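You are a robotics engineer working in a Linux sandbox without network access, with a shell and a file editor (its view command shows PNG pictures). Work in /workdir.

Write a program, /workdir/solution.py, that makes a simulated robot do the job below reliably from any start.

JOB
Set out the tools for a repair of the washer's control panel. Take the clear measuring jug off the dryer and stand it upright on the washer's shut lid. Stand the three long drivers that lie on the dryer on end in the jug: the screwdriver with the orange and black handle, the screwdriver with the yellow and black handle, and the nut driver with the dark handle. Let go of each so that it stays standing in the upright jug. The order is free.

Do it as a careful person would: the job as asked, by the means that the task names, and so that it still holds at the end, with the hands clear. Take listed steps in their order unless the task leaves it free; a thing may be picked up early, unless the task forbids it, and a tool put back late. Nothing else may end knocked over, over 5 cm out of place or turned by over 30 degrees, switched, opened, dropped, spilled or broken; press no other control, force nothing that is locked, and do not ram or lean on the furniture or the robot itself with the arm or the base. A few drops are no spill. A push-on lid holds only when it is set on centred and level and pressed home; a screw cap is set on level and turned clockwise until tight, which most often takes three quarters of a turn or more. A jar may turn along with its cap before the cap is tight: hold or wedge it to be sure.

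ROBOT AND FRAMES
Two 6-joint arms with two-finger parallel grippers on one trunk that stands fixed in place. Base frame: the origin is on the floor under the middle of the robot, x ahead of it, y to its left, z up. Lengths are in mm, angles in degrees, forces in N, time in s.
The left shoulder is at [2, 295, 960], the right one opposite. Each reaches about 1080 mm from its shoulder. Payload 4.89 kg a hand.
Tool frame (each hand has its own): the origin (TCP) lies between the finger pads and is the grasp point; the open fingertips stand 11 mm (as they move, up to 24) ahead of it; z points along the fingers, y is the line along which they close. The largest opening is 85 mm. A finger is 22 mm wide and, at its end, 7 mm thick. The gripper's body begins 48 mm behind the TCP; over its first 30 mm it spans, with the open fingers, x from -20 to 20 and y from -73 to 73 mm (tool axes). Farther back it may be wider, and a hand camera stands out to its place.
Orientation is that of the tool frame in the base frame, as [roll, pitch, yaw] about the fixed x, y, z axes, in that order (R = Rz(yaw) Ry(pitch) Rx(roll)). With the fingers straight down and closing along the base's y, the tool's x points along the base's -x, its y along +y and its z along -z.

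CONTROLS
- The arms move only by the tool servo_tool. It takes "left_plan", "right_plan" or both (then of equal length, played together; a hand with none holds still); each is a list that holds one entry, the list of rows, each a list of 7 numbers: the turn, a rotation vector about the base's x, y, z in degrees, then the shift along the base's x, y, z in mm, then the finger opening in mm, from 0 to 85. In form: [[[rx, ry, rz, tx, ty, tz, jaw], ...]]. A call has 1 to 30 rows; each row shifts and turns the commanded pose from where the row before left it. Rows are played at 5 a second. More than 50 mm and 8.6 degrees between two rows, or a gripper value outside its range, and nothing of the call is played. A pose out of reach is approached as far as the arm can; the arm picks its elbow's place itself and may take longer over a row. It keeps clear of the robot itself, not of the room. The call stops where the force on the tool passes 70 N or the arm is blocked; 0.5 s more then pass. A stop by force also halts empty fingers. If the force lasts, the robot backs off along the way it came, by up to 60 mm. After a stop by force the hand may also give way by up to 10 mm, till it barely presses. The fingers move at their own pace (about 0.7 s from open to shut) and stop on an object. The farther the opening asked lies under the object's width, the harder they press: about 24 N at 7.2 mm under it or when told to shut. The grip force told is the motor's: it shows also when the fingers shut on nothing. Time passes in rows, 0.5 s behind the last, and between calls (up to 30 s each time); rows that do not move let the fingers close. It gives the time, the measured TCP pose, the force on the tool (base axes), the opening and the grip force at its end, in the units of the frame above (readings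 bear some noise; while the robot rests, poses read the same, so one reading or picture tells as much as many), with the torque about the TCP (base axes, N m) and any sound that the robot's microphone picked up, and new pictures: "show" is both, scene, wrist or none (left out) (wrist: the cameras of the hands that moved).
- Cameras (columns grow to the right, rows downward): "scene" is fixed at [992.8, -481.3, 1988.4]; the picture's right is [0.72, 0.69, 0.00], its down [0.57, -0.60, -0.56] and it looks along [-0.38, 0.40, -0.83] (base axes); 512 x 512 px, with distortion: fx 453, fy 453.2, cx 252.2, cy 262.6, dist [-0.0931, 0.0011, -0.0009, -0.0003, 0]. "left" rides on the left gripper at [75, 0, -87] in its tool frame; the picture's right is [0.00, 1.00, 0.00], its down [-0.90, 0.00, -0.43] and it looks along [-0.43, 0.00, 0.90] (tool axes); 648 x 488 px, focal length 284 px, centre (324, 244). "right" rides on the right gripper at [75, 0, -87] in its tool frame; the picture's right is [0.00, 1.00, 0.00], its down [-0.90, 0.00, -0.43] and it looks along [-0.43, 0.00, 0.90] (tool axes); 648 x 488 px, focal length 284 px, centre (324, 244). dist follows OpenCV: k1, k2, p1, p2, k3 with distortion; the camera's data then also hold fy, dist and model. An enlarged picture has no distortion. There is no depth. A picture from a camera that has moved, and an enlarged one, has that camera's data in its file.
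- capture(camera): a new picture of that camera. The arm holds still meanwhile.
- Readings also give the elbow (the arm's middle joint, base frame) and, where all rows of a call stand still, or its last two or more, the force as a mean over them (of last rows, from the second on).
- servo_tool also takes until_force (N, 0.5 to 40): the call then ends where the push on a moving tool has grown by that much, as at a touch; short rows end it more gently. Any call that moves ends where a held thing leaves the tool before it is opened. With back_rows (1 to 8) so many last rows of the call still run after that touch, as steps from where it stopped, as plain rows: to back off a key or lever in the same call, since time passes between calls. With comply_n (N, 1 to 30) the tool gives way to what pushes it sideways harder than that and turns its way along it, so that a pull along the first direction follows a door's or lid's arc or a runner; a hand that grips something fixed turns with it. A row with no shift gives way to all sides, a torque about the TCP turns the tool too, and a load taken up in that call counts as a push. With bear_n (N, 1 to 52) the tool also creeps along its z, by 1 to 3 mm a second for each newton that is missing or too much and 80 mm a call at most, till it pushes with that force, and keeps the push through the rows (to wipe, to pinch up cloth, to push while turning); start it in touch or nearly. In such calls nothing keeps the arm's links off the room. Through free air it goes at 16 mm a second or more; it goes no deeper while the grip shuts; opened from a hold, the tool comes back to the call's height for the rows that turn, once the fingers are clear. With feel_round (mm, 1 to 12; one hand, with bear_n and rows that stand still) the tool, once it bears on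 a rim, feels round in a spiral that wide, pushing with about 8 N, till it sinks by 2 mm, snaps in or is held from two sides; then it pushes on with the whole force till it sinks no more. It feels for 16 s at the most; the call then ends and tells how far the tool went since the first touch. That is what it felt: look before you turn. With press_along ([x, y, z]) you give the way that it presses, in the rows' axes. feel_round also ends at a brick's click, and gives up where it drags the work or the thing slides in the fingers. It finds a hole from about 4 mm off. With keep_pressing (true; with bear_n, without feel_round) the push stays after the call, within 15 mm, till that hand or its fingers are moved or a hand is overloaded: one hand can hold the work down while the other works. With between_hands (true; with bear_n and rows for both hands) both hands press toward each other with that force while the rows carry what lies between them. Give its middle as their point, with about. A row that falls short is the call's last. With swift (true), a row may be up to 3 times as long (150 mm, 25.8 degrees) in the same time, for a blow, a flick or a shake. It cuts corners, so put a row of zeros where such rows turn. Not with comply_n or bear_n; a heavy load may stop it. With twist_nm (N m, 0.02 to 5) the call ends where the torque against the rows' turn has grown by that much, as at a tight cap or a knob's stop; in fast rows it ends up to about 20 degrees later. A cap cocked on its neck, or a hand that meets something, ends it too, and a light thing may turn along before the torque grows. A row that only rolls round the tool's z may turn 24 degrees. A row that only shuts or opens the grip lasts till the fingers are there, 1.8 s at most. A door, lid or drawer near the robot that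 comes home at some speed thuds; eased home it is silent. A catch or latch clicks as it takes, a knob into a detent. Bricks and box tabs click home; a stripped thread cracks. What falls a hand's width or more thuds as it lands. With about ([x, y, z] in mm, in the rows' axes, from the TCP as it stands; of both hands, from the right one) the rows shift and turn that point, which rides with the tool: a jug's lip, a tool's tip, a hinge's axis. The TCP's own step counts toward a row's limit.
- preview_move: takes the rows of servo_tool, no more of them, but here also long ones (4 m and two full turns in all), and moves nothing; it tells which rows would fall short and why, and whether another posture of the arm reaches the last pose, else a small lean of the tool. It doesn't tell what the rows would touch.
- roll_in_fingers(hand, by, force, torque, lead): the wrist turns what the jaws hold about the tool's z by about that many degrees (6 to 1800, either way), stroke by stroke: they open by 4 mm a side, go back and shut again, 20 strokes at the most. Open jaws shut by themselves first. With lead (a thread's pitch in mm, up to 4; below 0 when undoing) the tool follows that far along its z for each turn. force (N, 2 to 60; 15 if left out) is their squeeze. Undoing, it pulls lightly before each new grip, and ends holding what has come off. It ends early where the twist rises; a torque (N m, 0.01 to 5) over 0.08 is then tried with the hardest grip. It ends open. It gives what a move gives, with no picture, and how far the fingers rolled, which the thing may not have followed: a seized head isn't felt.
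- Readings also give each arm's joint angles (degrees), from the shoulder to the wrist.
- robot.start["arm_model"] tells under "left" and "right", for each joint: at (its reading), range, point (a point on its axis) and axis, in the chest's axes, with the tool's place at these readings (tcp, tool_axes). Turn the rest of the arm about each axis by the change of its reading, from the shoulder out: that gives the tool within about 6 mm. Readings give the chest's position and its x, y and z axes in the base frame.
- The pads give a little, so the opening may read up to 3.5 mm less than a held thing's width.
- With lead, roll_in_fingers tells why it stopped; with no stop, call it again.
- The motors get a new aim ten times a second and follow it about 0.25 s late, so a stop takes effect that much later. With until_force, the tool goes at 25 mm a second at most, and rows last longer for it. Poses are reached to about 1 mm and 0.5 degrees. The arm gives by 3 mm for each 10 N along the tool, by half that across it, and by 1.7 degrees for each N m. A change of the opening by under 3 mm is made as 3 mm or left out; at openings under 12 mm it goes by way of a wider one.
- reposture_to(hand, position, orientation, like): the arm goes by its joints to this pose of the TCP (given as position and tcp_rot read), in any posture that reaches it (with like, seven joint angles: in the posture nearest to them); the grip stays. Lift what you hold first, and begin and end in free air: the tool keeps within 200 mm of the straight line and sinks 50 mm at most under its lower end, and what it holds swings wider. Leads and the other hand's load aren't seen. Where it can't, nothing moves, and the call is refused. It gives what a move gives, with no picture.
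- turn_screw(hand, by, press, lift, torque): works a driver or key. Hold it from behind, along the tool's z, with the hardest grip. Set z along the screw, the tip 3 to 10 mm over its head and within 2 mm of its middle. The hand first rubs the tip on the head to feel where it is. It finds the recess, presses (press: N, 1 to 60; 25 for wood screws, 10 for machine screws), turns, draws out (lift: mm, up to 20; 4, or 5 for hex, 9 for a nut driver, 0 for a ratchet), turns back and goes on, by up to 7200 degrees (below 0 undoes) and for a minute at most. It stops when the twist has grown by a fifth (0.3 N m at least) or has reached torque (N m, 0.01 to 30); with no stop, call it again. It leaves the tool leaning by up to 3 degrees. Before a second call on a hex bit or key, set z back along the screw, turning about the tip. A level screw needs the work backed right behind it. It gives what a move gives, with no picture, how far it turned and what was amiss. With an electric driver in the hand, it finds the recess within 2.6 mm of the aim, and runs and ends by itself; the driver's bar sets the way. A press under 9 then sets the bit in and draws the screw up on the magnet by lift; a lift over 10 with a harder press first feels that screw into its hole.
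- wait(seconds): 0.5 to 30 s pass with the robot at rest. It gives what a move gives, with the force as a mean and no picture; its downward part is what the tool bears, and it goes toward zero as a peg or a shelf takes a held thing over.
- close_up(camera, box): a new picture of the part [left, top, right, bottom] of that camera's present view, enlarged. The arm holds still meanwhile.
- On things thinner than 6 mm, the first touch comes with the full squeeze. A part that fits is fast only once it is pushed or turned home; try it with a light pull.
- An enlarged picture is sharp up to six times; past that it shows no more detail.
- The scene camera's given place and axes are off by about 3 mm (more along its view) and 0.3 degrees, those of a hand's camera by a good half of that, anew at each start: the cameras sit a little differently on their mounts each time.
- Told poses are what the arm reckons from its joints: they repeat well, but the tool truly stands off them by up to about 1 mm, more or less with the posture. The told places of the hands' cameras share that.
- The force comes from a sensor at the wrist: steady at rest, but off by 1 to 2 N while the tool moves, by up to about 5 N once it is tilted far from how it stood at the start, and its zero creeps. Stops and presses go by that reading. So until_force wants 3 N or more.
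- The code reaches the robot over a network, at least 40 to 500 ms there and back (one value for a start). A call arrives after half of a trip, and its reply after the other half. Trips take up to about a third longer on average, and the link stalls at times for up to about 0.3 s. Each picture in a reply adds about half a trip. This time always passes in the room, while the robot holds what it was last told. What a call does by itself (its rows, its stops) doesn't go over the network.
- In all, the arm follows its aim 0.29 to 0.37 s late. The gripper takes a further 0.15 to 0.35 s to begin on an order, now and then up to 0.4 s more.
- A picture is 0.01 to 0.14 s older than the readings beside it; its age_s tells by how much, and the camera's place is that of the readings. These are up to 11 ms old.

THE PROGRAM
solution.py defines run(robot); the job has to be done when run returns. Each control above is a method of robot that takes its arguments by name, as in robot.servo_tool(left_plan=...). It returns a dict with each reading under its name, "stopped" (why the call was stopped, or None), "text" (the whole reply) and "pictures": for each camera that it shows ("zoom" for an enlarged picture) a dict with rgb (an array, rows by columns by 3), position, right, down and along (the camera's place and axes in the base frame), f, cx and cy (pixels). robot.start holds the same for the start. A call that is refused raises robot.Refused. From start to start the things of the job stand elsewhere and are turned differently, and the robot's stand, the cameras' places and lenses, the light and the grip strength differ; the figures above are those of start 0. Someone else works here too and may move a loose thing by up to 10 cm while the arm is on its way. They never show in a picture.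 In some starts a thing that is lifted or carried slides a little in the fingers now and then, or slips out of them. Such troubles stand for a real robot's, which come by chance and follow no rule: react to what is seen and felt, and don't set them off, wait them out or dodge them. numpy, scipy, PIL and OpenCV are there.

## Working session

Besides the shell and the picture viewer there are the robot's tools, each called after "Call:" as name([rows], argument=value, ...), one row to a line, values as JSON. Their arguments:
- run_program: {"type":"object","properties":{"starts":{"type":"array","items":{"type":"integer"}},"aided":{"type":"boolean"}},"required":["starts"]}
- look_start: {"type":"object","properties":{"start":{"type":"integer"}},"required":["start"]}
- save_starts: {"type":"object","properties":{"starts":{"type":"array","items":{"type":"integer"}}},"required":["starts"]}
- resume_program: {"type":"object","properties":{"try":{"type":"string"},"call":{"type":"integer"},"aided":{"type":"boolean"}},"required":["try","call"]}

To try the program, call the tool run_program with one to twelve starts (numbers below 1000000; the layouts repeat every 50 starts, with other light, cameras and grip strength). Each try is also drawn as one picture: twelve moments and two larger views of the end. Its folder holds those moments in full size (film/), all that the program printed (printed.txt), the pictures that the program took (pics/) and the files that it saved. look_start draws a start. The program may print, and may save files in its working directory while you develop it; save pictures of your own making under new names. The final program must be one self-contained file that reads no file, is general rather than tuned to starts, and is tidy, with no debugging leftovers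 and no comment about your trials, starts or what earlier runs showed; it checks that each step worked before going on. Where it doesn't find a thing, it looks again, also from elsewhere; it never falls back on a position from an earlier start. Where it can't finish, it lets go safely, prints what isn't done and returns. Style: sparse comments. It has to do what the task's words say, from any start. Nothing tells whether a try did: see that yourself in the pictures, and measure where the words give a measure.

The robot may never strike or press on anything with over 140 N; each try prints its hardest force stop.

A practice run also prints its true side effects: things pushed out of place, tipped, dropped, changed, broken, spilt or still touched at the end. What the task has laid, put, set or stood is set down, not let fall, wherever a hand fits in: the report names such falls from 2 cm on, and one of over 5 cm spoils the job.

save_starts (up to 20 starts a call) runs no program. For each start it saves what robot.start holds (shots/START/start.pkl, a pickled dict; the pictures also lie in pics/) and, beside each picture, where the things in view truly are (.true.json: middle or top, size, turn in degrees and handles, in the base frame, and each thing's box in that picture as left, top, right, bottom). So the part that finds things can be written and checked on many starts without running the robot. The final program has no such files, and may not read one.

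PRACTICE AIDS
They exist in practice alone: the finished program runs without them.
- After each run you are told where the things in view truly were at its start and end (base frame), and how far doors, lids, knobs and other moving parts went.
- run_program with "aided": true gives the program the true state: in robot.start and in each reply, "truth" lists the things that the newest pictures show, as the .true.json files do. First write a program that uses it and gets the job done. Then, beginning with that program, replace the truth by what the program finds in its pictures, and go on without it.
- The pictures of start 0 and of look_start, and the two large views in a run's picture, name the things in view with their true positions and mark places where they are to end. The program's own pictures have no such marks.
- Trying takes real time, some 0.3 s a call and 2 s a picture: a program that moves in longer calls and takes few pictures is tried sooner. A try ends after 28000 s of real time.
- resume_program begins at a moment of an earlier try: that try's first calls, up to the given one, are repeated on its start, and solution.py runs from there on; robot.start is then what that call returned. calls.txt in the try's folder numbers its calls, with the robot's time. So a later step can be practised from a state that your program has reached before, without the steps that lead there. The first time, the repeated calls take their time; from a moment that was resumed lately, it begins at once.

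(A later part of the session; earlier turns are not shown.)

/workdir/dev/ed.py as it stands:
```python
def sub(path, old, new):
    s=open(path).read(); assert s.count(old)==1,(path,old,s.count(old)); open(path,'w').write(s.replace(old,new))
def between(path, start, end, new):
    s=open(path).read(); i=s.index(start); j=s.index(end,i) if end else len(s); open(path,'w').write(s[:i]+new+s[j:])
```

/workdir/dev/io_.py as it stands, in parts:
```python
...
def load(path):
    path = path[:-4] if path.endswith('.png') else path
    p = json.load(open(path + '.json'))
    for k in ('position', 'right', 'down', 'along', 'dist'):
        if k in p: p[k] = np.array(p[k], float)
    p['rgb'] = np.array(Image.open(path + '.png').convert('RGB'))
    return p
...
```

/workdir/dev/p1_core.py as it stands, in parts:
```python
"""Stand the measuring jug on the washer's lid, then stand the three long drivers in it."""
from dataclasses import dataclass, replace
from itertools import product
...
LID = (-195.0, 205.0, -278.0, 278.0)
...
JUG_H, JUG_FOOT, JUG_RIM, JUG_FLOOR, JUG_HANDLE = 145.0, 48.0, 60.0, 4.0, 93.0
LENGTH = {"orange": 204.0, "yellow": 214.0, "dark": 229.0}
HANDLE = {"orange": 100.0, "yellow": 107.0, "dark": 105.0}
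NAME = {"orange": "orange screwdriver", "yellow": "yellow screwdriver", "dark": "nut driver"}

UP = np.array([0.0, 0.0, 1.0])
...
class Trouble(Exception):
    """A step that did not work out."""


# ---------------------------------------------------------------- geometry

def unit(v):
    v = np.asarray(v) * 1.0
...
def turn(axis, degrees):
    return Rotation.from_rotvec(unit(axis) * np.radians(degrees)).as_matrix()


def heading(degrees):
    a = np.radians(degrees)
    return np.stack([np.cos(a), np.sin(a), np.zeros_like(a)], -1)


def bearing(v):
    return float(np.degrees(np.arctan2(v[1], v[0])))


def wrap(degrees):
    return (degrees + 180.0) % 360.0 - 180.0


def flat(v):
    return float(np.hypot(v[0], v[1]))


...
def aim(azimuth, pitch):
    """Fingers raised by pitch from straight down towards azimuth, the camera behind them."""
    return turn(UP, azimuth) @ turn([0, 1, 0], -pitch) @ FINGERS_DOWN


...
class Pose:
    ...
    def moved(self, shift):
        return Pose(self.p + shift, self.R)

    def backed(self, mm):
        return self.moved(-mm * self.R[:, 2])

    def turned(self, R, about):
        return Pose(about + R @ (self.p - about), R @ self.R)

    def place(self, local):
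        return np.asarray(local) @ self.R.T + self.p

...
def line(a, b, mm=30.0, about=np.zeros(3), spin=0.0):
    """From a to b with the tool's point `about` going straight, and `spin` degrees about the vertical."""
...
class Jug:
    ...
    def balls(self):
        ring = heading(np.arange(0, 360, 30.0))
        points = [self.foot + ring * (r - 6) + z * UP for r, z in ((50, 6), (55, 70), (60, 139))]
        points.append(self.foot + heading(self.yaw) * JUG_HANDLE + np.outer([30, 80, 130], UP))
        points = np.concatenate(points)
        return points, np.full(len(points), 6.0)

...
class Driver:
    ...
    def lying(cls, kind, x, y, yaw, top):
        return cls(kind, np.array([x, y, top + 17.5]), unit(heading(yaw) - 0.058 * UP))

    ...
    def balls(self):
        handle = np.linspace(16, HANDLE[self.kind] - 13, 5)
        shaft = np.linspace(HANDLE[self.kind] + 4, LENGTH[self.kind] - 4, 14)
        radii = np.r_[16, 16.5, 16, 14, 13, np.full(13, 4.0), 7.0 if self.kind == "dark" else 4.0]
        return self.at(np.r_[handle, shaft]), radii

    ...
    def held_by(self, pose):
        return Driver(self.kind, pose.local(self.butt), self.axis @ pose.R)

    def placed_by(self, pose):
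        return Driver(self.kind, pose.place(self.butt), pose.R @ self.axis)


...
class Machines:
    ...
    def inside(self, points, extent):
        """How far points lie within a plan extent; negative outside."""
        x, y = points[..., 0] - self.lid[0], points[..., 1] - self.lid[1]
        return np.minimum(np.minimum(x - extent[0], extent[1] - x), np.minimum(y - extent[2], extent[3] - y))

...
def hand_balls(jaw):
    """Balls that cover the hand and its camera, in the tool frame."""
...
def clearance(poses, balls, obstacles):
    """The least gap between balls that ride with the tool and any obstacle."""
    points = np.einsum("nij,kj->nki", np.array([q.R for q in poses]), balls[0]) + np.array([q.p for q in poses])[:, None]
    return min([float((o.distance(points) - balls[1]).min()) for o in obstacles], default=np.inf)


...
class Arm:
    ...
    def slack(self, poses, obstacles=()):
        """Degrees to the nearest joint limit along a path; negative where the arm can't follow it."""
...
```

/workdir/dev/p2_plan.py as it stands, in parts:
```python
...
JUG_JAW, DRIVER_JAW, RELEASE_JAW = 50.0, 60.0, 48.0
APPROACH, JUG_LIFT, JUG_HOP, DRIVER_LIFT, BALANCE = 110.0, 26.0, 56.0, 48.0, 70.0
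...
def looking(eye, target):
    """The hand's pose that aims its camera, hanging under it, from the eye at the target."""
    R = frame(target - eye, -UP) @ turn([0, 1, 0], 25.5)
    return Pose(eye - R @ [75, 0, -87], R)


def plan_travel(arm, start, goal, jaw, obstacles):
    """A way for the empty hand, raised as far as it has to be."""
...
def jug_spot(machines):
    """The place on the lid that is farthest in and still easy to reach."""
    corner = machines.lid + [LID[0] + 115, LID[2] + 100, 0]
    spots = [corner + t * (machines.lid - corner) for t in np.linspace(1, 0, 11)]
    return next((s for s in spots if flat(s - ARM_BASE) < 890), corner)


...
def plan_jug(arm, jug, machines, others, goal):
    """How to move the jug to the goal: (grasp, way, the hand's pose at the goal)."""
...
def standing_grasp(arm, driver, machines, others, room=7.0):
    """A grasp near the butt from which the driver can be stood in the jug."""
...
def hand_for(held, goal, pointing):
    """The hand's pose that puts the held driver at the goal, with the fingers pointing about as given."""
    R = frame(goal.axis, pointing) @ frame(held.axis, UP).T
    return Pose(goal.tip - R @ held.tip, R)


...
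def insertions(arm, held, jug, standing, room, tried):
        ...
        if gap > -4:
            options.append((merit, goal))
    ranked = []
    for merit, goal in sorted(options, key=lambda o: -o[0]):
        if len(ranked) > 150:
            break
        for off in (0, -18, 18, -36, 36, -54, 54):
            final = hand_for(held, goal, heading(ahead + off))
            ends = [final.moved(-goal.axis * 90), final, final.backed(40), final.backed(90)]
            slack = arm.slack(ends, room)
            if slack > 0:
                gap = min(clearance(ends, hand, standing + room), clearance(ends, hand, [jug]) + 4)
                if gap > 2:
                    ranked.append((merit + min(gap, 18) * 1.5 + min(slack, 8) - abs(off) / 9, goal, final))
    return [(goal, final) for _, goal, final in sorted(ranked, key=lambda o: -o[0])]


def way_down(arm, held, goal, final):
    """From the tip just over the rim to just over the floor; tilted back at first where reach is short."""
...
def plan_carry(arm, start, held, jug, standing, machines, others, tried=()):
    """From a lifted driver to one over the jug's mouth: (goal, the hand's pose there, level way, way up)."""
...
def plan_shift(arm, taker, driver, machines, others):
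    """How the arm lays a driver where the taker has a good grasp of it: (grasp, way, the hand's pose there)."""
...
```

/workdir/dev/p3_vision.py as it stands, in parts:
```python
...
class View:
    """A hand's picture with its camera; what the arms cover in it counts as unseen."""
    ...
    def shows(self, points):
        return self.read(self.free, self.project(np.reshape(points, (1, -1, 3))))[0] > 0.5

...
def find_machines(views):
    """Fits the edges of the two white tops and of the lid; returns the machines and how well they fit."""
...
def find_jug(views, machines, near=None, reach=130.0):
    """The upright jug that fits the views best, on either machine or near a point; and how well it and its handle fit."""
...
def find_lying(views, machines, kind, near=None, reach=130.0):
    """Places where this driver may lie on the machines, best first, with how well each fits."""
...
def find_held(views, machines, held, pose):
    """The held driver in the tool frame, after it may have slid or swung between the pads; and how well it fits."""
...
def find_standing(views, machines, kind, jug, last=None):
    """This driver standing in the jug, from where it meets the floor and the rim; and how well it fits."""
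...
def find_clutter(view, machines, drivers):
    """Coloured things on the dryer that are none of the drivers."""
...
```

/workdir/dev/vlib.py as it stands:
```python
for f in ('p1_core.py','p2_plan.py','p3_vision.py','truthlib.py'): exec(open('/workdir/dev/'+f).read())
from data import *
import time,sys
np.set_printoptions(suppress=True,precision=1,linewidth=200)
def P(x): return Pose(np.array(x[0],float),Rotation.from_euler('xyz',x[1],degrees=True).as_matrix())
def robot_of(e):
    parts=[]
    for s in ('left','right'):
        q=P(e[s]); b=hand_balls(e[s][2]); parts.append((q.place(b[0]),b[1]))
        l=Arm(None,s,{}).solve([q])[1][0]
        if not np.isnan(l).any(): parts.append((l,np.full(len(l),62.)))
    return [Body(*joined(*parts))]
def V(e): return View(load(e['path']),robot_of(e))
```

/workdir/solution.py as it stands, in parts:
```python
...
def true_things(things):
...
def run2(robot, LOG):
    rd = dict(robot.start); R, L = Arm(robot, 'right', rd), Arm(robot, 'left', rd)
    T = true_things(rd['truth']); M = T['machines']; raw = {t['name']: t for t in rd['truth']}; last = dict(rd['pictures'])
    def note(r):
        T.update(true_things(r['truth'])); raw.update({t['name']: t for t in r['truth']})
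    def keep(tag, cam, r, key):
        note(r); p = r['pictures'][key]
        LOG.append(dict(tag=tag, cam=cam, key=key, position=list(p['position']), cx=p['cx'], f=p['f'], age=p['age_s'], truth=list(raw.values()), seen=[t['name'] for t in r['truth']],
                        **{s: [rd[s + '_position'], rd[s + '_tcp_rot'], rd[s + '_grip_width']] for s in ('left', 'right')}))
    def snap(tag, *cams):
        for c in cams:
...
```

```bash
cd /workdir/dev && cat > p4_job.py <<'E'


# ---------------------------------------------------------------- doing

MACHINES_FIT, JUG_FIT, HANDLE_FIT, LYING_FIT, STANDING_FIT = 0.4, 0.48, 0.5, 0.52, 0.42


class Job:
    def __init__(self, robot):
        self.robot, self.readings = robot, dict(robot.start)
        self.left, self.right = Arm(robot, "left", self.readings), Arm(robot, "right", self.readings)
        self.machines, self.jug, self.lying, self.standing, self.clutter = None, None, {}, {}, []
        self.just_seen = None
        self.holder, self.held_width, self.trail = None, 0.0, []
        self.undone = ["jug", *LENGTH]

    # ---- moving

    def around(self, arm, but=None):
        """What this arm has to keep clear of, apart from the machines."""
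        other = self.left if arm is self.right else self.right
        things = [self.jug, *self.lying.values(), *self.standing.values(), *self.clutter, other.body]
        return [t for t in things if t is not None and t is not but]

    def travel(self, arm, goal, jaw=85.0):
        if np.linalg.norm(arm.pose.p - goal.p) < 3 and np.allclose(arm.pose.R, goal.R, atol=0.02) and arm.jaw == jaw:
            return
        obstacles = self.around(arm) + [self.machines] * (self.machines is not None)
        path = plan_travel(arm, arm.pose, goal, max(jaw, arm.jaw), obstacles)
        if path is None:
            raise Stuck(f"no free way for the {arm.side} hand")
        stopped = arm.play(path, jaw)
        if stopped or np.linalg.norm(arm.pose.p - goal.p) > 12:
            raise Trouble(f"the {arm.side} hand did not get there: {stopped}")

    def carry(self, path, **guard):
        """Moves what is held; returns whether the guard ended the move."""
        arm = self.holder
        stopped = arm.play(path, **guard)
        self.trail += path[:np.argmin([np.linalg.norm(q.p - arm.pose.p) for q in path])] if stopped else path
        if arm.width < 0.4 * self.held_width or "left the tool" in (stopped or ""):
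            self.let_go()
            raise Trouble("it slipped out of the fingers")
        if stopped and not guard:
            raise Trouble(f"the move was stopped: {stopped}")
        return bool(stopped)

    def retrace(self, length):
        """Takes what is held back along the way it came, until the trail is this long."""
        kept = self.trail[:length]
        self.carry(self.trail[length - 1:][::-1])
        self.trail = kept

    def let_go(self):
        arm, self.holder = self.holder, None
        arm.grip(RELEASE_JAW, 4)
        arm.play(line(arm.pose, arm.pose.backed(APPROACH), 12))

    def set_down(self, down):
        arm = self.holder
        for _ in range(3):
            height = arm.pose.p[2]
            self.carry(line(arm.pose, down.moved(-8 * UP), 1.5), until_force=4)
            if arm.pose.p[2] < down.p[2] + 5 or height - arm.pose.p[2] < 2.5:
                break
        self.let_go()

    def put_back(self):
        grasp = self.trail[0]
        if len(self.trail) > 2:
            self.retrace(2)
        self.set_down(grasp)

    # ---- looking

    def look(self, arm):
        reply = self.robot.capture(camera=arm.side)
        return View(reply["pictures"][arm.side], [self.left.body, self.right.body])

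    def survey(self):
        for x, y, z in ((500, 0, 1360), (440, 120, 1450), (560, -100, 1400)):
            for arm, side in ((self.left, 420), (self.right, -250)):
                self.travel(arm, Pose(np.array([x, y + side, z], float), aim(0, 15)))
            machines, fit = find_machines([self.look(self.left), self.look(self.right)])
            if fit > MACHINES_FIT:
                self.machines = machines
                return
        raise Stuck("the washer and the dryer were not found")

    def lookouts(self):
        """Places to look down from: over the whole dryer, over the whole washer, then over parts of them."""
        places = ((self.right, -185, -735, 408, 13), (self.left, -185, 20, 408, 13), (self.right, -30, -680, 358, 24),
                  (self.right, -190, -450, 340, 8), (self.right, -190, -950, 320, 8), (self.left, -90, -120, 370, 20))
        poses = [(arm, Pose(self.machines.lid + [x, y, z], aim(0, pitch))) for arm, x, y, z, pitch in places]
        return [(arm, pose) for arm, pose in poses if arm.slack([pose]) > 0]

    def posts(self, foot):
        """Places from which the left hand watches a jug on the lid."""
        poses = [looking(foot + 370 * heading(azimuth) + 350 * UP, foot + 140 * UP) for azimuth in (120, 95, 150, 180)]
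        return [pose for pose in poses if self.left.slack([pose]) > 0]

    def see_jug(self, views, near=None, least=JUG_FIT):
        """The jug as the views show it, or None; and how well its handle shows."""
        jug, fit, handle_fit = find_jug(views, self.machines, near)
        if fit < least:
            return None, 0.0
        if handle_fit < HANDLE_FIT and self.jug is not None and flat(jug.foot - self.jug.foot) < 15:
            jug.yaw = self.jug.yaw
        return jug, handle_fit

    def see_drivers(self, view, kinds, near=None):
        """Those of these drivers that the view shows lying, no two in one place."""
        fits = [fit for kind in kinds for fit in find_lying([view], self.machines, kind, near)]
        taken = [d for d in [*self.lying.values(), *self.standing.values()] if d.kind not in kinds]
        found = {}
        for driver, fit in sorted(fits, key=lambda o: -o[1]):
            free = all(np.linalg.norm(driver.middle - d.middle) > 25 for d in taken + list(found.values()))
            if fit > LYING_FIT and free and driver.kind not in found:
                found[driver.kind] = driver
        return found

    def search(self, name):
        """Looks for the jug or a lying driver from one lookout after another, noting all that lies there."""
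        best = None
        for number, (arm, pose) in enumerate(self.lookouts()):
            try:
                self.travel(arm, pose)
            except Stuck:
                continue
            view = self.look(arm)
            found = self.see_drivers(view, [k for k in LENGTH if k not in self.standing])
            self.lying.update({k: d for k, d in found.items() if number == 0 or k == name or k not in self.lying})
            if number == 0:
                self.clutter = find_clutter(view, self.machines, self.lying.values())
            if name in found:
                return True
            if name == "jug":
                jug, handle_fit = self.see_jug([view])
                if jug and (best is None or handle_fit > best):
                    self.jug, best = jug, handle_fit
                if best is not None and best > HANDLE_FIT and (len(self.lying) + len(self.standing) == 3 or number > 1):
                    break
        return best is not None

    def see_standing(self, views):
        """Updates the drivers in the jug; returns how well each shows."""
        fits = {}
        for kind, last in self.standing.items():
            self.standing[kind], fits[kind] = find_standing(views, self.machines, kind, self.jug, last)
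        return fits

    def watch_jug(self, views):
        """Follows the jug on the lid, and the drivers in it; returns whether it has moved."""
        jug, _ = self.see_jug(views, self.jug.foot)
        for pose in self.posts(self.jug.foot):
            if jug is None:
                self.travel(self.left, pose)
                views = [self.look(self.left)]
                jug, _ = self.see_jug(views)
        if jug is None:
            raise Stuck("the jug does not show upright")
        if flat(jug.foot - self.jug.foot) < 6:
            return False
        spin = turn(UP, jug.yaw - self.jug.yaw)
        self.standing = {k: Driver(k, jug.foot + spin @ (d.butt - self.jug.foot), spin @ d.axis) for k, d in self.standing.items()}
        self.jug = jug
        self.see_standing(views)
        return True

    def inspect_jug(self):
        """Pictures of the jug from several sides, the right hand out of the way."""
        self.travel(*self.lookouts()[0])
        views = []
        for pose in self.posts(self.jug.foot)[:3]:
            self.travel(self.left, pose)
            views.append(self.look(self.left))
        self.watch_jug(views)
        return views

    # ---- the steps

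    def sight(self, arm, thing, close=False):
        """The thing as this hand's camera shows it near its last place, or None."""
        view = self.look(arm)
        if isinstance(thing, Jug):
            return self.see_jug([view], thing.foot, 0.3 if close else JUG_FIT)[0]
        return self.see_drivers(view, [thing.kind], thing.middle).get(thing.kind)

    def pick(self, arm, thing, grasp, lift):
        """Takes the thing by this grasp, corrected by what the hand sees on its way there, and lifts it."""
        is_jug = isinstance(thing, Jug)
        jaw, thinnest, thickest = (JUG_JAW, 2, 9) if is_jug else (DRIVER_JAW, 24, 39)
        self.travel(arm, grasp.backed(APPROACH), jaw)
        for second in (False, True):
            seen = self.sight(arm, thing)
            if seen is None:
                raise Trouble("it does not show where it was")
            spin = wrap(seen.yaw - thing.yaw)
            if np.linalg.norm(seen.middle - thing.middle) > 14 or abs(spin) > (20 if is_jug else 10):
                self.note(seen)
                raise Trouble("it is not where it was")
            aimed = grasp.turned(turn(UP, 0 if is_jug else spin), thing.middle).moved(seen.middle - thing.middle)
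            arm.play(line(arm.pose, aimed.backed(70), 15))
            arm.play(line(arm.pose, aimed, 4.5), until_force=8)
            if np.linalg.norm(arm.pose.p - aimed.p) < 6:
                now = seen if second else self.sight(arm, seen, close=True)
                if now and flat(now.middle - seen.middle) < 10 and (is_jug or abs(wrap(now.yaw - seen.yaw)) < 12):
                    break
            arm.play(line(arm.pose, aimed.backed(APPROACH), 12))
        else:
            raise Trouble("the fingers met something on the way")
        arm.grip(0, 5)
        self.holder, self.held_width, self.trail = arm, arm.width, [arm.pose]
        if not thinnest < arm.width < thickest:
            self.let_go()
            raise Trouble("the fingers missed it")
        if not is_jug:
            del self.lying[thing.kind]
        self.carry(line(arm.pose, arm.pose.moved(lift * UP), 10))
        self.trail = [self.trail[0], arm.pose]

    def note(self, thing):
        if isinstance(thing, Jug):
            self.jug = thing
        else:
            self.lying[thing.kind], self.just_seen = thing, thing.kind

    def jug_is_set(self):
        return self.jug is not None and self.machines.inside(self.jug.foot, LID) > JUG_FOOT + 5 and \
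            (bool(self.standing) or flat(self.jug.foot - jug_spot(self.machines)) < 50)

    def move_jug(self):
        arm, goal = self.right, jug_spot(self.machines)
        if not self.search("jug"):
            raise Stuck("it does not show upright")
        if self.jug_is_set():
            return
        self.travel(self.left, self.posts(goal)[0])
        jug = self.jug
        plan = plan_jug(arm, jug, self.machines, self.around(arm, jug), goal)
        if plan is None:
            raise Stuck("there is no grasp of it")
        grasp, path, down = plan
        self.pick(arm, jug, grasp, path[0].p[2] - grasp.p[2])
        self.carry(path)
        self.set_down(down)
        self.jug = Jug(goal, jug.yaw + bearing(down.R @ grasp.R[0]))
        self.watch_jug([self.look(arm), self.look(self.left)])

    def shift(self, driver):
        """Lays the driver where the right hand can take it by its butt."""
        for arm in (self.right, self.left):
            if arm is self.left:
                self.travel(self.right, self.lookouts()[0][1])
            plan = plan_shift(arm, self.right, driver, self.machines, self.around(arm, driver))
            if plan:
                grasp, path, down = plan
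                self.pick(arm, driver, grasp, path[0].p[2] - grasp.p[2])
                self.carry(path)
                self.set_down(down)
                self.note(driver.held_by(grasp).placed_by(down))
                return
        raise Stuck("there is no grasp of it")

    def plan_entry(self, start, held, but=None, tried=()):
        return plan_carry(self.right, start, held, self.jug, list(self.standing.values()), self.machines, self.around(self.right, but), tried)

    def insert(self, held):
        """Takes the held driver to the jug, lowers it until its tip is on the floor, and lets go."""
        arm, tried = self.right, []
        for _ in range(9):
            plan = self.plan_entry(arm.pose, held, tried=tried)
            if plan is None:
                break
            goal, final, level, up = plan
            self.carry(level)
            if self.watch_jug([self.look(self.left)]):
                continue
            self.carry(up)
            views = [self.look(arm), self.look(self.left)]
            held, _ = find_held(views, self.machines, held, arm.pose)
            final = hand_for(held, goal, final.R[:, 2])
            down = way_down(arm, held, goal, final)
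            if self.watch_jug(views[1:]) or down is None or clearance([final], hand_balls(RELEASE_JAW), self.around(arm)) < -2:
                continue
            self.carry(line(arm.pose, down[0], 5, held.tip))
            outside = len(self.trail)
            if not self.carry(down, until_force=6):
                self.carry(line(arm.pose, final.moved(20 * goal.axis), 1.3), until_force=3.5)
            floor = self.jug.foot[2] + JUG_FLOOR
            if arm.pose.place(held.tip)[2] > floor + 7:
                held, _ = find_held([self.look(arm), self.look(self.left)], self.machines, held, arm.pose)
            if arm.pose.place(held.tip)[2] < floor + 7 + 3 * len(tried):
                self.standing[held.kind] = held.placed_by(arm.pose)
                self.let_go()
                return
            tried.append(goal)
            self.retrace(outside)
        raise Stuck("there is no way into the jug")

    def stand(self, kind):
        arm, known, self.just_seen = self.right, self.just_seen == kind, None
        if not known and not self.search(kind):
            driver, fit = find_standing(self.inspect_jug(), self.machines, kind, self.jug)
            if fit < STANDING_FIT or any(np.linalg.norm(driver.middle - d.middle) < 22 for d in self.standing.values()):
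                raise Stuck("it was not found")
            self.standing[kind] = driver
            return
        self.travel(self.left, self.posts(self.jug.foot)[0])
        if self.watch_jug([self.look(self.left)]) and not self.jug_is_set():
            return
        driver = self.lying[kind]
        grasp = standing_grasp(arm, driver, self.machines, self.around(arm, driver))
        if grasp is None or self.plan_entry(grasp.moved(DRIVER_LIFT * UP), driver.held_by(grasp), driver) is None:
            self.shift(driver)
            return
        self.pick(arm, driver, grasp, DRIVER_LIFT)
        self.insert(driver.held_by(grasp))
        views = [self.look(arm), self.look(self.left)]
        self.watch_jug(views[1:])
        self.see_standing(views)

    def check(self):
        """Looks at the result; a driver that turns out to lie about is to be stood again."""
        fits = self.see_standing(self.inspect_jug())
        self.undone = ["jug"] * (not self.jug_is_set()) + [k for k in LENGTH if fits.get(k, 0) < STANDING_FIT]
        doubtful = [self.standing.pop(k) for k in self.undone if k in self.standing]
        self.standing.update({d.kind: d for d in doubtful if not self.search(d.kind)})

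    def work(self):
        self.survey()
        tries, stuck = Counter(), Counter()

        def pending():
            names = [k for k in LENGTH if k not in self.standing] if self.jug_is_set() else ["jug"]
            return [name for name in names if tries[name] < 20 and stuck[name] < 3]

        while pending():
            name = min(pending(), key=stuck.__getitem__)
            tries[name] += 1
            try:
                if name == "jug":
                    self.move_jug()
                else:
                    self.stand(name)
            except (Trouble, self.robot.Refused) as trouble:
                print(f"{NAME[name]}: {trouble}")
                stuck[name] += isinstance(trouble, Stuck)
                self.free_hands()
            if not pending() and self.jug_is_set():
                self.check()

    def free_hands(self):
        try:
            if self.holder:
                self.put_back()
        except (Trouble, self.robot.Refused):
            if self.holder:
                self.let_go()


def run(robot):
    job = Job(robot)
    try:
        job.work()
    except (Trouble, robot.Refused) as trouble:
        print(f"Stopped: {trouble}")
    finally:
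        job.free_hands()
    if job.undone:
        print("Not seen to stand in its place:", ", ".join(NAME[name] for name in job.undone))
    else:
        print("The jug stands on the washer's lid with the three drivers standing in it.")
E
python3 - <<'E'
from ed import *
sub('p1_core.py','''    """A step that did not work out."""
''','''    """A step that did not work out."""


class Stuck(Trouble):
    """A step that is unlikely to work out until something else has changed."""
''')
sub('p1_core.py','from dataclasses import dataclass, replace','from collections import Counter\nfrom dataclasses import dataclass')
sub('p1_core.py','NAME = {"orange"','NAME = {"jug": "measuring jug", "orange"')
sub('p2_plan.py','final, final.backed(40), final.backed(90)]','final, final.backed(40), final.backed(APPROACH)]')
E
cat > p5_dev.py <<'E'


# ---- development logging
import json, traceback, time
KIND = {'cross screwdriver': 'orange', 'flat screwdriver': 'yellow', 'nut driver': 'dark'}
def note_(*a):
    with open('notes.txt', 'a') as f: print(*a, file=f)
def short_(o):
    if isinstance(o, Driver): return f'<{o.kind} mid {np.round(o.middle)} tip {np.round(o.tip)} yaw {o.yaw:.0f}>'
    if isinstance(o, Jug): return f'<jug {np.round(o.foot)} {o.yaw:.0f}>'
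    if isinstance(o, Machines): return f'<lid {np.round(o.lid)}>'
    if isinstance(o, Pose): return f'<pose {np.round(o.p)}>'
    if isinstance(o, Arm): return o.side
    if isinstance(o, (float, np.floating)): return f'{o:.2f}'
    if isinstance(o, (list, tuple)): return '[' + ', '.join(short_(x) for x in o) + ']' if len(o) < 5 else f'[{len(o)} ..{short_(o[-1])}]'
    if isinstance(o, dict): return '{' + ', '.join(f'{k}: {short_(v)}' for k, v in o.items()) + '}'
    if isinstance(o, View): return f'view{o.n}'
    return str(o)[:90]
_run = run
def run(robot):
    np.set_printoptions(suppress=True, precision=1)
    LOG, depth, J = [], [0], []
    def traced(name, f, method, show_args=True):
        def g(*a, **k):
            if method and not J: J.append(a[0])
            t = J[0].readings['t'] if J else 0
            args = short_(list(a[method:])[:4]) if show_args else ''
            if method: note_('  ' * depth[0] + f'{t:.0f} {name}{args}')
            depth[0] += 1; c = time.process_time()
            try: r = f(*a, **k)
            finally: depth[0] -= 1
            if not method or r is not None: note_('  ' * depth[0] + f'  {name}{"" if method else args} -> {short_(r)}' + (f' ({time.process_time() - c:.1f}s)' if not method else ''))
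            return r
        return g
    for n in 'survey search move_jug stand shift insert pick set_down let_go put_back retrace check inspect_jug'.split():
        setattr(Job, n, traced(n, getattr(Job, n), 1))
    for n in 'find_machines find_jug find_held find_standing plan_jug plan_shift plan_carry'.split():
        globals()[n] = traced(n, globals()[n], 0, False)
    _see = Job.see_drivers
    def see(self, view, kinds, near=None):
        r = _see(self, view, kinds, near); note_('  ' * depth[0] + 'see_drivers', view.n, short_(r)); return r
    Job.see_drivers = see
    _play = Arm.play
    def play(self, path, jaw=None, **o):
        st = _play(self, path, jaw, **o)
        extra = [l for l in self.readings['text'].split('\n') if 'sound' in l.lower() or 'heard' in l.lower()]
        if st or o or extra: note_('  ' * depth[0] + f'play {self.side} {len(path)} {o} left {np.round(path[-1].p - self.pose.p, 1)} w {self.width} F {self.readings[self.side + "_force"]} {st and st[:60]} {extra}')
        return st
    Arm.play = play
    _grip = Arm.grip
    def grip(self, jaw, rows=3):
        _grip(self, jaw, rows); note_('  ' * depth[0] + f'grip {jaw} -> {self.width}')
    Arm.grip = grip
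    def look(self, arm):
        r = robot.capture(camera=arm.side); p = r['pictures'][arm.side]; rd = self.readings
        v = View(p, [self.left.body, self.right.body]); v.n = len(LOG)
        tag = traceback.extract_stack()[-2].name
        LOG.append(dict(tag=tag, cam=arm.side, key=arm.side, position=list(p['position']), cx=p['cx'], truth=r.get('truth'), lid=self.machines and list(self.machines.lid),
                        **{s: [rd[s + '_position'], rd[s + '_tcp_rot'], rd[s + '_grip_width']] for s in ('left', 'right')}))
        tr = ' '.join(f"{KIND.get(t['name'], t['name'][-3:])}:{[int(x) for x in (t['handles'][0] if t['name'] in KIND else t['centre'])]}/{t['yaw']:.0f}/{t['tilt']}" for t in r.get('truth') or [] if 'moves' not in t)
        note_('  ' * depth[0] + f'view{v.n} {arm.side} {tag} {tr}')
        return v
    Job.look = look
    try: _run(robot)
    finally: json.dump(LOG, open('log.json', 'w'))
E
cat > build.sh <<'E'
#!/bin/sh
cd /workdir/dev
if [ "$1" = dev ]; then cat p1_core.py p2_plan.py p3_vision.py p4_job.py p5_dev.py; else cat p1_core.py p2_plan.py p3_vision.py p4_job.py; fi > ../solution.py
python3 -m py_compile ../solution.py && wc -l ../solution.py
E
chmod +x build.sh; ./build.sh dev
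cat > t2.py <<'E'
from vlib import *
import pickle
np.set_printoptions(suppress=True,precision=0)
def left_body(foot):
    q=looking(foot+370*heading(120)+350*UP,foot+140*UP)
    return Arm(None,'left',{'left_position':q.p,'left_tcp_rot':Rotation.from_matrix(q.R).as_euler('xyz',degrees=True),'left_grip_width':85}).body
def layout(s):
    return true_things(json.load(open(f'/workdir/shots/{s}/pics/000_scene.true.json'))['things'])
if __name__=='__main__':
  for s in range(30):
    T=layout(s)
    arm=Arm(None,'right',{}); M=T['machines']; t0=time.time()
    ds=[T[k] for k in LENGTH]
    goal=jug_spot(M); LB=left_body(goal)
    pj=plan_jug(arm,T['jug'],M,ds+[LB],goal)
    if pj is None: print(s,'NO JUG PLAN'); continue
    g=pj[0]; spin=bearing(pj[2].R@g.R[0]); z=np.array([q.p[2]-g.p[2] for q in pj[1]])
    txt=f"{s} {time.time()-t0:.1f}s n{len(z)} hi{(z>47).sum()} pitch {np.degrees(np.arccos(-g.R[2,2])):.0f} off {wrap(bearing(g.p-T['jug'].foot)-T['jug'].yaw):.0f} spin {spin:.0f}|"
    jug=Jug(goal,T['jug'].yaw+spin); standing=[]
    for D in ds:
        oth=[o for o in ds if o is not D and o.kind not in [x.kind for x in standing]]+[jug,LB]+standing
        g=standing_grasp(arm,D,M,oth)
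        if g is None:
            ps=plan_shift(arm,arm,D,M,oth)
            if ps is None: txt+=' NOSHIFT'; continue
            D=D.held_by(ps[0]).placed_by(ps[2]); g=standing_grasp(arm,D,M,oth); txt+=f' shift{len(ps[1])}'
        held=D.held_by(g); pe=plan_carry(arm,g.moved(DRIVER_LIFT*UP),held,jug,standing,M,oth)
        if pe is None: txt+=' NOENTRY'; continue
        txt+=f" lw{len(pe[2])} up{len(pe[3])}"
        G=pe[0]; ah=bearing(jug.foot-arm.base); dn=way_down(arm,held,G,pe[1])
        txt+=f" a{wrap(bearing(-G.axis)-ah):.0f} s{(G.tip-jug.foot)@heading(bearing(-G.axis)+90):.0f} l{np.degrees(np.arccos(-G.axis[2])):.0f} c{clearance([pe[1]],hand_balls(48),standing+[jug]):.0f}/{min(99,clearance(dn+[pe[1]],held.balls(),standing)):.0f} |"
        standing.append(G)
    print(txt,f'{time.time()-t0:.1f}s')
E
python3 t2.py
```

```text
1520 ../solution.py
0 0.2s n40 hi9 pitch 25 off 72 spin -14| lw14 up25 a60 s24 l16 c13/99 | shift16 lw12 up21 a-75 s15 l17 c18/27 | lw24 up25 a150 s15 l22 c25/12 | 1.3s
1 0.2s n27 hi9 pitch 25 off 87 spin -16| lw55 up25 a90 s15 l17 c10/99 | lw16 up21 a-105 s15 l22 c13/23 | lw25 up26 a165 s15 l22 c20/9 | 1.0s
2 0.2s n23 hi0 pitch 16 off -84 spin 1| shift34 lw11 up33 a60 s24 l16 c13/99 | lw36 up20 a-75 s15 l17 c18/27 | lw20 up25 a150 s15 l22 c25/12 | 1.1s
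3 0.2s n20 hi0 pitch 16 off -86 spin -27| shift18 lw16 up36 a60 s24 l16 c13/99 | lw34 up19 a-60 s15 l17 c17/25 | lw31 up26 a150 s15 l22 c26/14 | 1.2s
4 0.2s n28 hi8 pitch 16 off -84 spin -13| shift11 lw11 up33 a60 s24 l16 c13/99 | lw41 up20 a-75 s15 l17 c18/27 | lw40 up25 a150 s15 l22 c26/12 | 1.1s
5 0.2s n30 hi2 pitch 16 off 86 spin 16| lw35 up25 a60 s24 l16 c12/99 | lw13 up21 a-75 s15 l17 c18/27 | lw20 up28 a150 s15 l22 c26/12 | 0.8s
6 0.2s n20 hi0 pitch 16 off -84 spin 62| shift22 lw14 up32 a60 s24 l16 c13/99 | lw30 up19 a-75 s15 l17 c18/27 | lw26 up26 a150 s15 l22 c25/12 | 1.0s
7 0.2s n30 hi0 pitch 16 off 86 spin 24| lw32 up24 a60 s24 l16 c13/99 | shift11 lw10 up23 a-75 s15 l17 c18/27 | lw19 up28 a150 s15 l22 c26/12 | 1.0s
8 0.2s n23 hi0 pitch 16 off -101 spin 32| shift17 lw15 up36 a60 s24 l16 c13/99 | lw15 up21 a-75 s15 l17 c18/27 | lw25 up26 a150 s15 l22 c26/12 | 1.1s
9 0.2s n22 hi0 pitch 25 off 83 spin 81| shift16 lw15 up33 a60 s24 l16 c13/99 | shift24 lw10 up24 a-75 s15 l17 c18/27 | lw14 up28 a150 s15 l22 c26/12 | 1.2s
10 0.2s n25 hi0 pitch 25 off -98 spin -20| lw11 up33 a60 s24 l16 c13/99 | lw10 up21 a-75 s15 l17 c18/27 | lw22 up25 a150 s15 l22 c25/12 | 0.8s
11 0.2s n33 hi0 pitch 16 off 86 spin -9| lw35 up25 a60 s24 l16 c13/99 | lw20 up21 a-75 s15 l17 c18/27 | lw16 up28 a150 s15 l22 c26/12 | 0.9s
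12 0.2s n33 hi0 pitch 16 off 84 spin 49| shift9 lw12 up33 a60 s24 l16 c13/99 | lw15 up21 a-75 s15 l17 c18/27 | lw26 up25 a150 s15 l22 c26/12 | 1.1s
13 0.2s n29 hi0 pitch 25 off -98 spin -12| shift16 lw12 up27 a90 s15 l17 c10/99 | lw39 up20 a-105 s15 l22 c13/23 | lw41 up26 a165 s15 l22 c19/9 | 1.3s
14 0.2s n30 hi0 pitch 33 off -88 spin 68| lw16 up30 a90 s15 l17 c10/99 | lw48 up20 a-105 s15 l22 c13/23 | lw23 up26 a165 s15 l22 c19/9 | 1.3s
15 0.2s n24 hi0 pitch 25 off 87 spin 4| shift33 lw11 up33 a60 s24 l16 c13/99 | lw35 up20 a-75 s15 l17 c18/27 | lw30 up25 a150 s15 l22 c26/12 | 1.0s
16 0.2s n28 hi0 pitch 16 off -99 spin -4| lw38 up24 a60 s24 l16 c13/99 | lw11 up21 a-75 s15 l17 c18/27 | lw23 up28 a150 s15 l22 c26/12 | 0.9s
17 0.2s n39 hi0 pitch 25 off 98 spin 115| lw61 up27 a-75 s15 l17 c8/99 | lw19 up39 a105 s24 l21 c13/31 | lw35 up27 a-105 s0 l22 c21/-0 | 6.5s
18 0.2s n28 hi0 pitch 25 off -83 spin -11| shift30 lw14 up26 a60 s24 l16 c13/99 | shift35 lw11 up25 a-75 s15 l17 c18/27 | lw14 up26 a150 s15 l22 c26/12 | 1.7s
19 0.2s n30 hi0 pitch 33 off -88 spin 100| shift26 lw14 up30 a90 s15 l17 c10/99 | shift24 lw10 up22 a-105 s15 l22 c13/23 | lw21 up26 a165 s15 l22 c19/9 | 1.4s
20 0.2s n35 hi6 pitch 16 off -84 spin -19| lw50 up26 a60 s24 l16 c13/99 | lw25 up20 a-75 s15 l17 c18/27 | lw27 up25 a150 s15 l22 c26/12 | 0.9s
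21 0.2s n33 hi0 pitch 16 off -86 spin 24| lw13 up31 a60 s24 l16 c13/99 | lw14 up21 a-75 s15 l17 c18/27 | lw22 up32 a150 s15 l22 c26/12 | 0.9s
22 0.2s n24 hi0 pitch 16 off 86 spin 17| lw16 up33 a60 s24 l16 c13/99 | lw19 up25 a-75 s15 l17 c18/27 | lw16 up36 a150 s15 l22 c26/12 | 1.3s
23 0.2s n28 hi0 pitch 16 off 84 spin 20| lw35 up26 a60 s24 l16 c12/99 | shift15 lw12 up21 a-75 s15 l17 c18/27 | lw31 up25 a150 s15 l22 c26/12 | 1.0s
24 0.2s n36 hi0 pitch 16 off 86 spin 2| shift21 lw12 up33 a60 s24 l16 c13/99 | shift8 lw17 up21 a-75 s15 l17 c18/27 | lw36 up25 a150 s15 l22 c26/12 | 1.2s
25 0.2s n20 hi0 pitch 16 off -86 spin 77| lw51 up25 a60 s24 l16 c13/99 | shift25 lw10 up24 a-75 s15 l17 c18/27 | lw12 up26 a150 s15 l22 c26/12 | 1.1s
26 0.2s n26 hi0 pitch 25 off 87 spin -23| shift12 lw10 up27 a60 s24 l16 c13/99 | lw21 up25 a-75 s15 l17 c18/27 | lw20 up26 a150 s15 l22 c26/12 | 1.2s
27 0.2s n25 hi0 pitch 16 off 84 spin 63| lw35 up24 a60 s24 l16 c12/99 | lw14 up20 a-75 s15 l17 c18/27 | lw31 up25 a150 s15 l22 c26/12 | 0.8s
28 0.2s n27 hi0 pitch 16 off 86 spin -7| lw37 up25 a60 s24 l16 c13/99 | lw16 up21 a-75 s15 l17 c18/27 | lw24 up36 a150 s15 l22 c26/12 | 1.1s
29 0.2s n28 hi0 pitch 16 off -84 spin -40| shift14 lw16 up25 a60 s24 l16 c13/99 | lw33 up21 a-75 s15 l17 c18/27 | lw32 up26 a150 s15 l22 c26/12 | 1.3s
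```

Call:
run_program(starts=[6,13,17], aided=true)

```text
start 6: the program ran to its end; ended at 291 s after 142 calls; force stops 0; side effects: none; picture: runs/009_start6/film.png
truly, at the start (base frame, mm): measuring jug middle [811.0, -170.0, 1044.0], turned -170.0 degrees; washer lid middle [733.0, 299.0, 985.0], turned to -0.0 degrees (shut 0.0, open 104.0); cross screwdriver middle [827.0, -367.0, 987.0], turned -142.0 degrees; flat screwdriver middle [586.0, -454.0, 987.0], turned -89.0 degrees; nut driver middle [565.0, -694.0, 987.0], turned 118.0 degrees
truly, at the end (base frame, mm): measuring jug middle [691.0, 185.0, 1064.0], turned -105.0 degrees; washer lid middle [733.0, 299.0, 985.0], turned to -0.0 degrees (shut 0.0, open 104.0); cross screwdriver middle [696.0, 213.0, 1080.0], turned -115.0 degrees; flat screwdriver middle [717.0, 186.0, 1099.0], turned 143.0 degrees; nut driver middle [673.0, 172.0, 1103.0], turned -1.0 degrees
truly, parts that move: washer lid turns from 0 (shut) to 104 (open) degrees: -0 at the start, -0 to -0 on the way, -0 at the end; dryer heat dial turns from 0 (shut) to 120 (open) degrees: 0 at the start, 0 to 0 on the way, 0 at the end; washer start button slides from 0 (shut) to 5 (open) mm: -0 at the start, -0 to -0 on the way, -0 at the end; dryer wrinkle care dial turns from 0 (shut) to 60 (open) degrees: 0 at the start, 0 to 0 on the way, 0 at the end; dryer timer dial turns from 0 (shut) to 180 (open) degrees: -0 at the start, -0 to -0 on the way, -0 at the end; washer cycle dial turns from 0 (shut) to 250 (open) degrees: 0 at the start, 0 to 0 on the way, 0 at the end; washer temperature dial turns from 0 (shut) to 120 (open) degrees: 0 at the start, 0 to 0 on the way, 0 at the end; dryer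 start button slides from 0 (shut) to 5 (open) mm: -0 at the start, -0 to -0 on the way, -0 at the end
orange screwdriver: it slipped out of the fingers
orange screwdriver: it slipped out of the fingers
yellow screwdriver: it is not where it was
The jug stands on the washer's lid with the three drivers standing in it.

start 13: the program ran to its end; ended at 248 s after 112 calls; force stops 0; side effects: none; picture: runs/009_start13/film.png
truly, at the start (base frame, mm): measuring jug middle [877.0, -219.0, 1044.0], turned -82.0 degrees; washer lid middle [733.0, 499.0, 985.0], turned to -0.0 degrees (shut 0.0, open 104.0); cross screwdriver middle [641.0, 47.0, 987.0], turned -167.0 degrees; flat screwdriver middle [652.0, -163.0, 987.0], turned -85.0 degrees; nut driver middle [585.0, -437.0, 987.0], turned -30.0 degrees
truly, at the end (base frame, mm): measuring jug middle [653.0, 316.0, 1064.0], turned -113.0 degrees; washer lid middle [733.0, 499.0, 985.0], turned to -0.0 degrees (shut 0.0, open 104.0); cross screwdriver middle [646.0, 325.0, 1086.0], turned -60.0 degrees; flat screwdriver middle [677.0, 315.0, 1096.0], turned 130.0 degrees; nut driver middle [645.0, 297.0, 1103.0], turned 13.0 degrees
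truly, parts that move: washer lid turns from 0 (shut) to 104 (open) degrees: -0 at the start, -0 to -0 on the way, -0 at the end; dryer timer dial turns from 0 (shut) to 180 (open) degrees: -0 at the start, -0 to -0 on the way, -0 at the end; dryer start button slides from 0 (shut) to 5 (open) mm: -0 at the start, -0 to -0 on the way, -0 at the end; dryer wrinkle care dial turns from 0 (shut) to 60 (open) degrees: 0 at the start, 0 to 0 on the way, 0 at the end; dryer heat dial turns from 0 (shut) to 120 (open) degrees: 0 at the start, 0 to 0 on the way, 0 at the end; washer start button slides from 0 (shut) to 5 (open) mm: -0 at the start, -0 to -0 on the way, -0 at the end; washer cycle dial turns from 0 (shut) to 250 (open) degrees: 0 at the start, 0 to 0 on the way, 0 at the end; dryer drum turns from 0 (shut) to 360 (open) degrees: 0 at the start, 0 to 0 on the way, 0 at the end
The jug stands on the washer's lid with the three drivers standing in it.

start 17: the program ran to its end; ended at 236 s after 101 calls; force stops 0; side effects: none; picture: runs/009_start17/film.png
truly, at the start (base frame, mm): measuring jug middle [937.0, -484.0, 1044.0], turned 92.0 degrees; washer lid middle [733.0, 399.0, 985.0], turned to -0.0 degrees (shut 0.0, open 104.0); cross screwdriver middle [826.0, -103.0, 987.0], turned -48.0 degrees; flat screwdriver middle [694.0, -359.0, 987.0], turned 79.0 degrees; nut driver middle [559.0, -426.0, 987.0], turned -111.0 degrees
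truly, at the end (base frame, mm): measuring jug middle [648.0, 228.0, 1064.0], turned -159.0 degrees; washer lid middle [733.0, 399.0, 985.0], turned to -0.0 degrees (shut 0.0, open 104.0); cross screwdriver middle [667.0, 231.0, 1085.0], turned 147.0 degrees; flat screwdriver middle [635.0, 222.0, 1096.0], turned -42.0 degrees; nut driver middle [655.0, 196.0, 1105.0], turned 38.0 degrees
truly, parts that move: washer lid turns from 0 (shut) to 104 (open) degrees: -0 at the start, -0 to -0 on the way, -0 at the end; dryer start button slides from 0 (shut) to 5 (open) mm: -0 at the start, -0 to -0 on the way, -0 at the end; dryer timer dial turns from 0 (shut) to 180 (open) degrees: -0 at the start, -0 to -0 on the way, -0 at the end; dryer wrinkle care dial turns from 0 (shut) to 60 (open) degrees: 0 at the start, 0 to 0 on the way, 0 at the end; dryer heat dial turns from 0 (shut) to 120 (open) degrees: 0 at the start, 0 to 0 on the way, 0 at the end; washer start button slides from 0 (shut) to 5 (open) mm: -0 at the start, -0 to -0 on the way, -0 at the end; washer cycle dial turns from 0 (shut) to 250 (open) degrees: 0 at the start, 0 to 0 on the way, 0 at the end; dryer door turns from 0 (shut) to 115 (open) degrees: 0 at the start, 0 to 0 on the way, 0 at the end
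The jug stands on the washer's lid with the three drivers standing in it.
```

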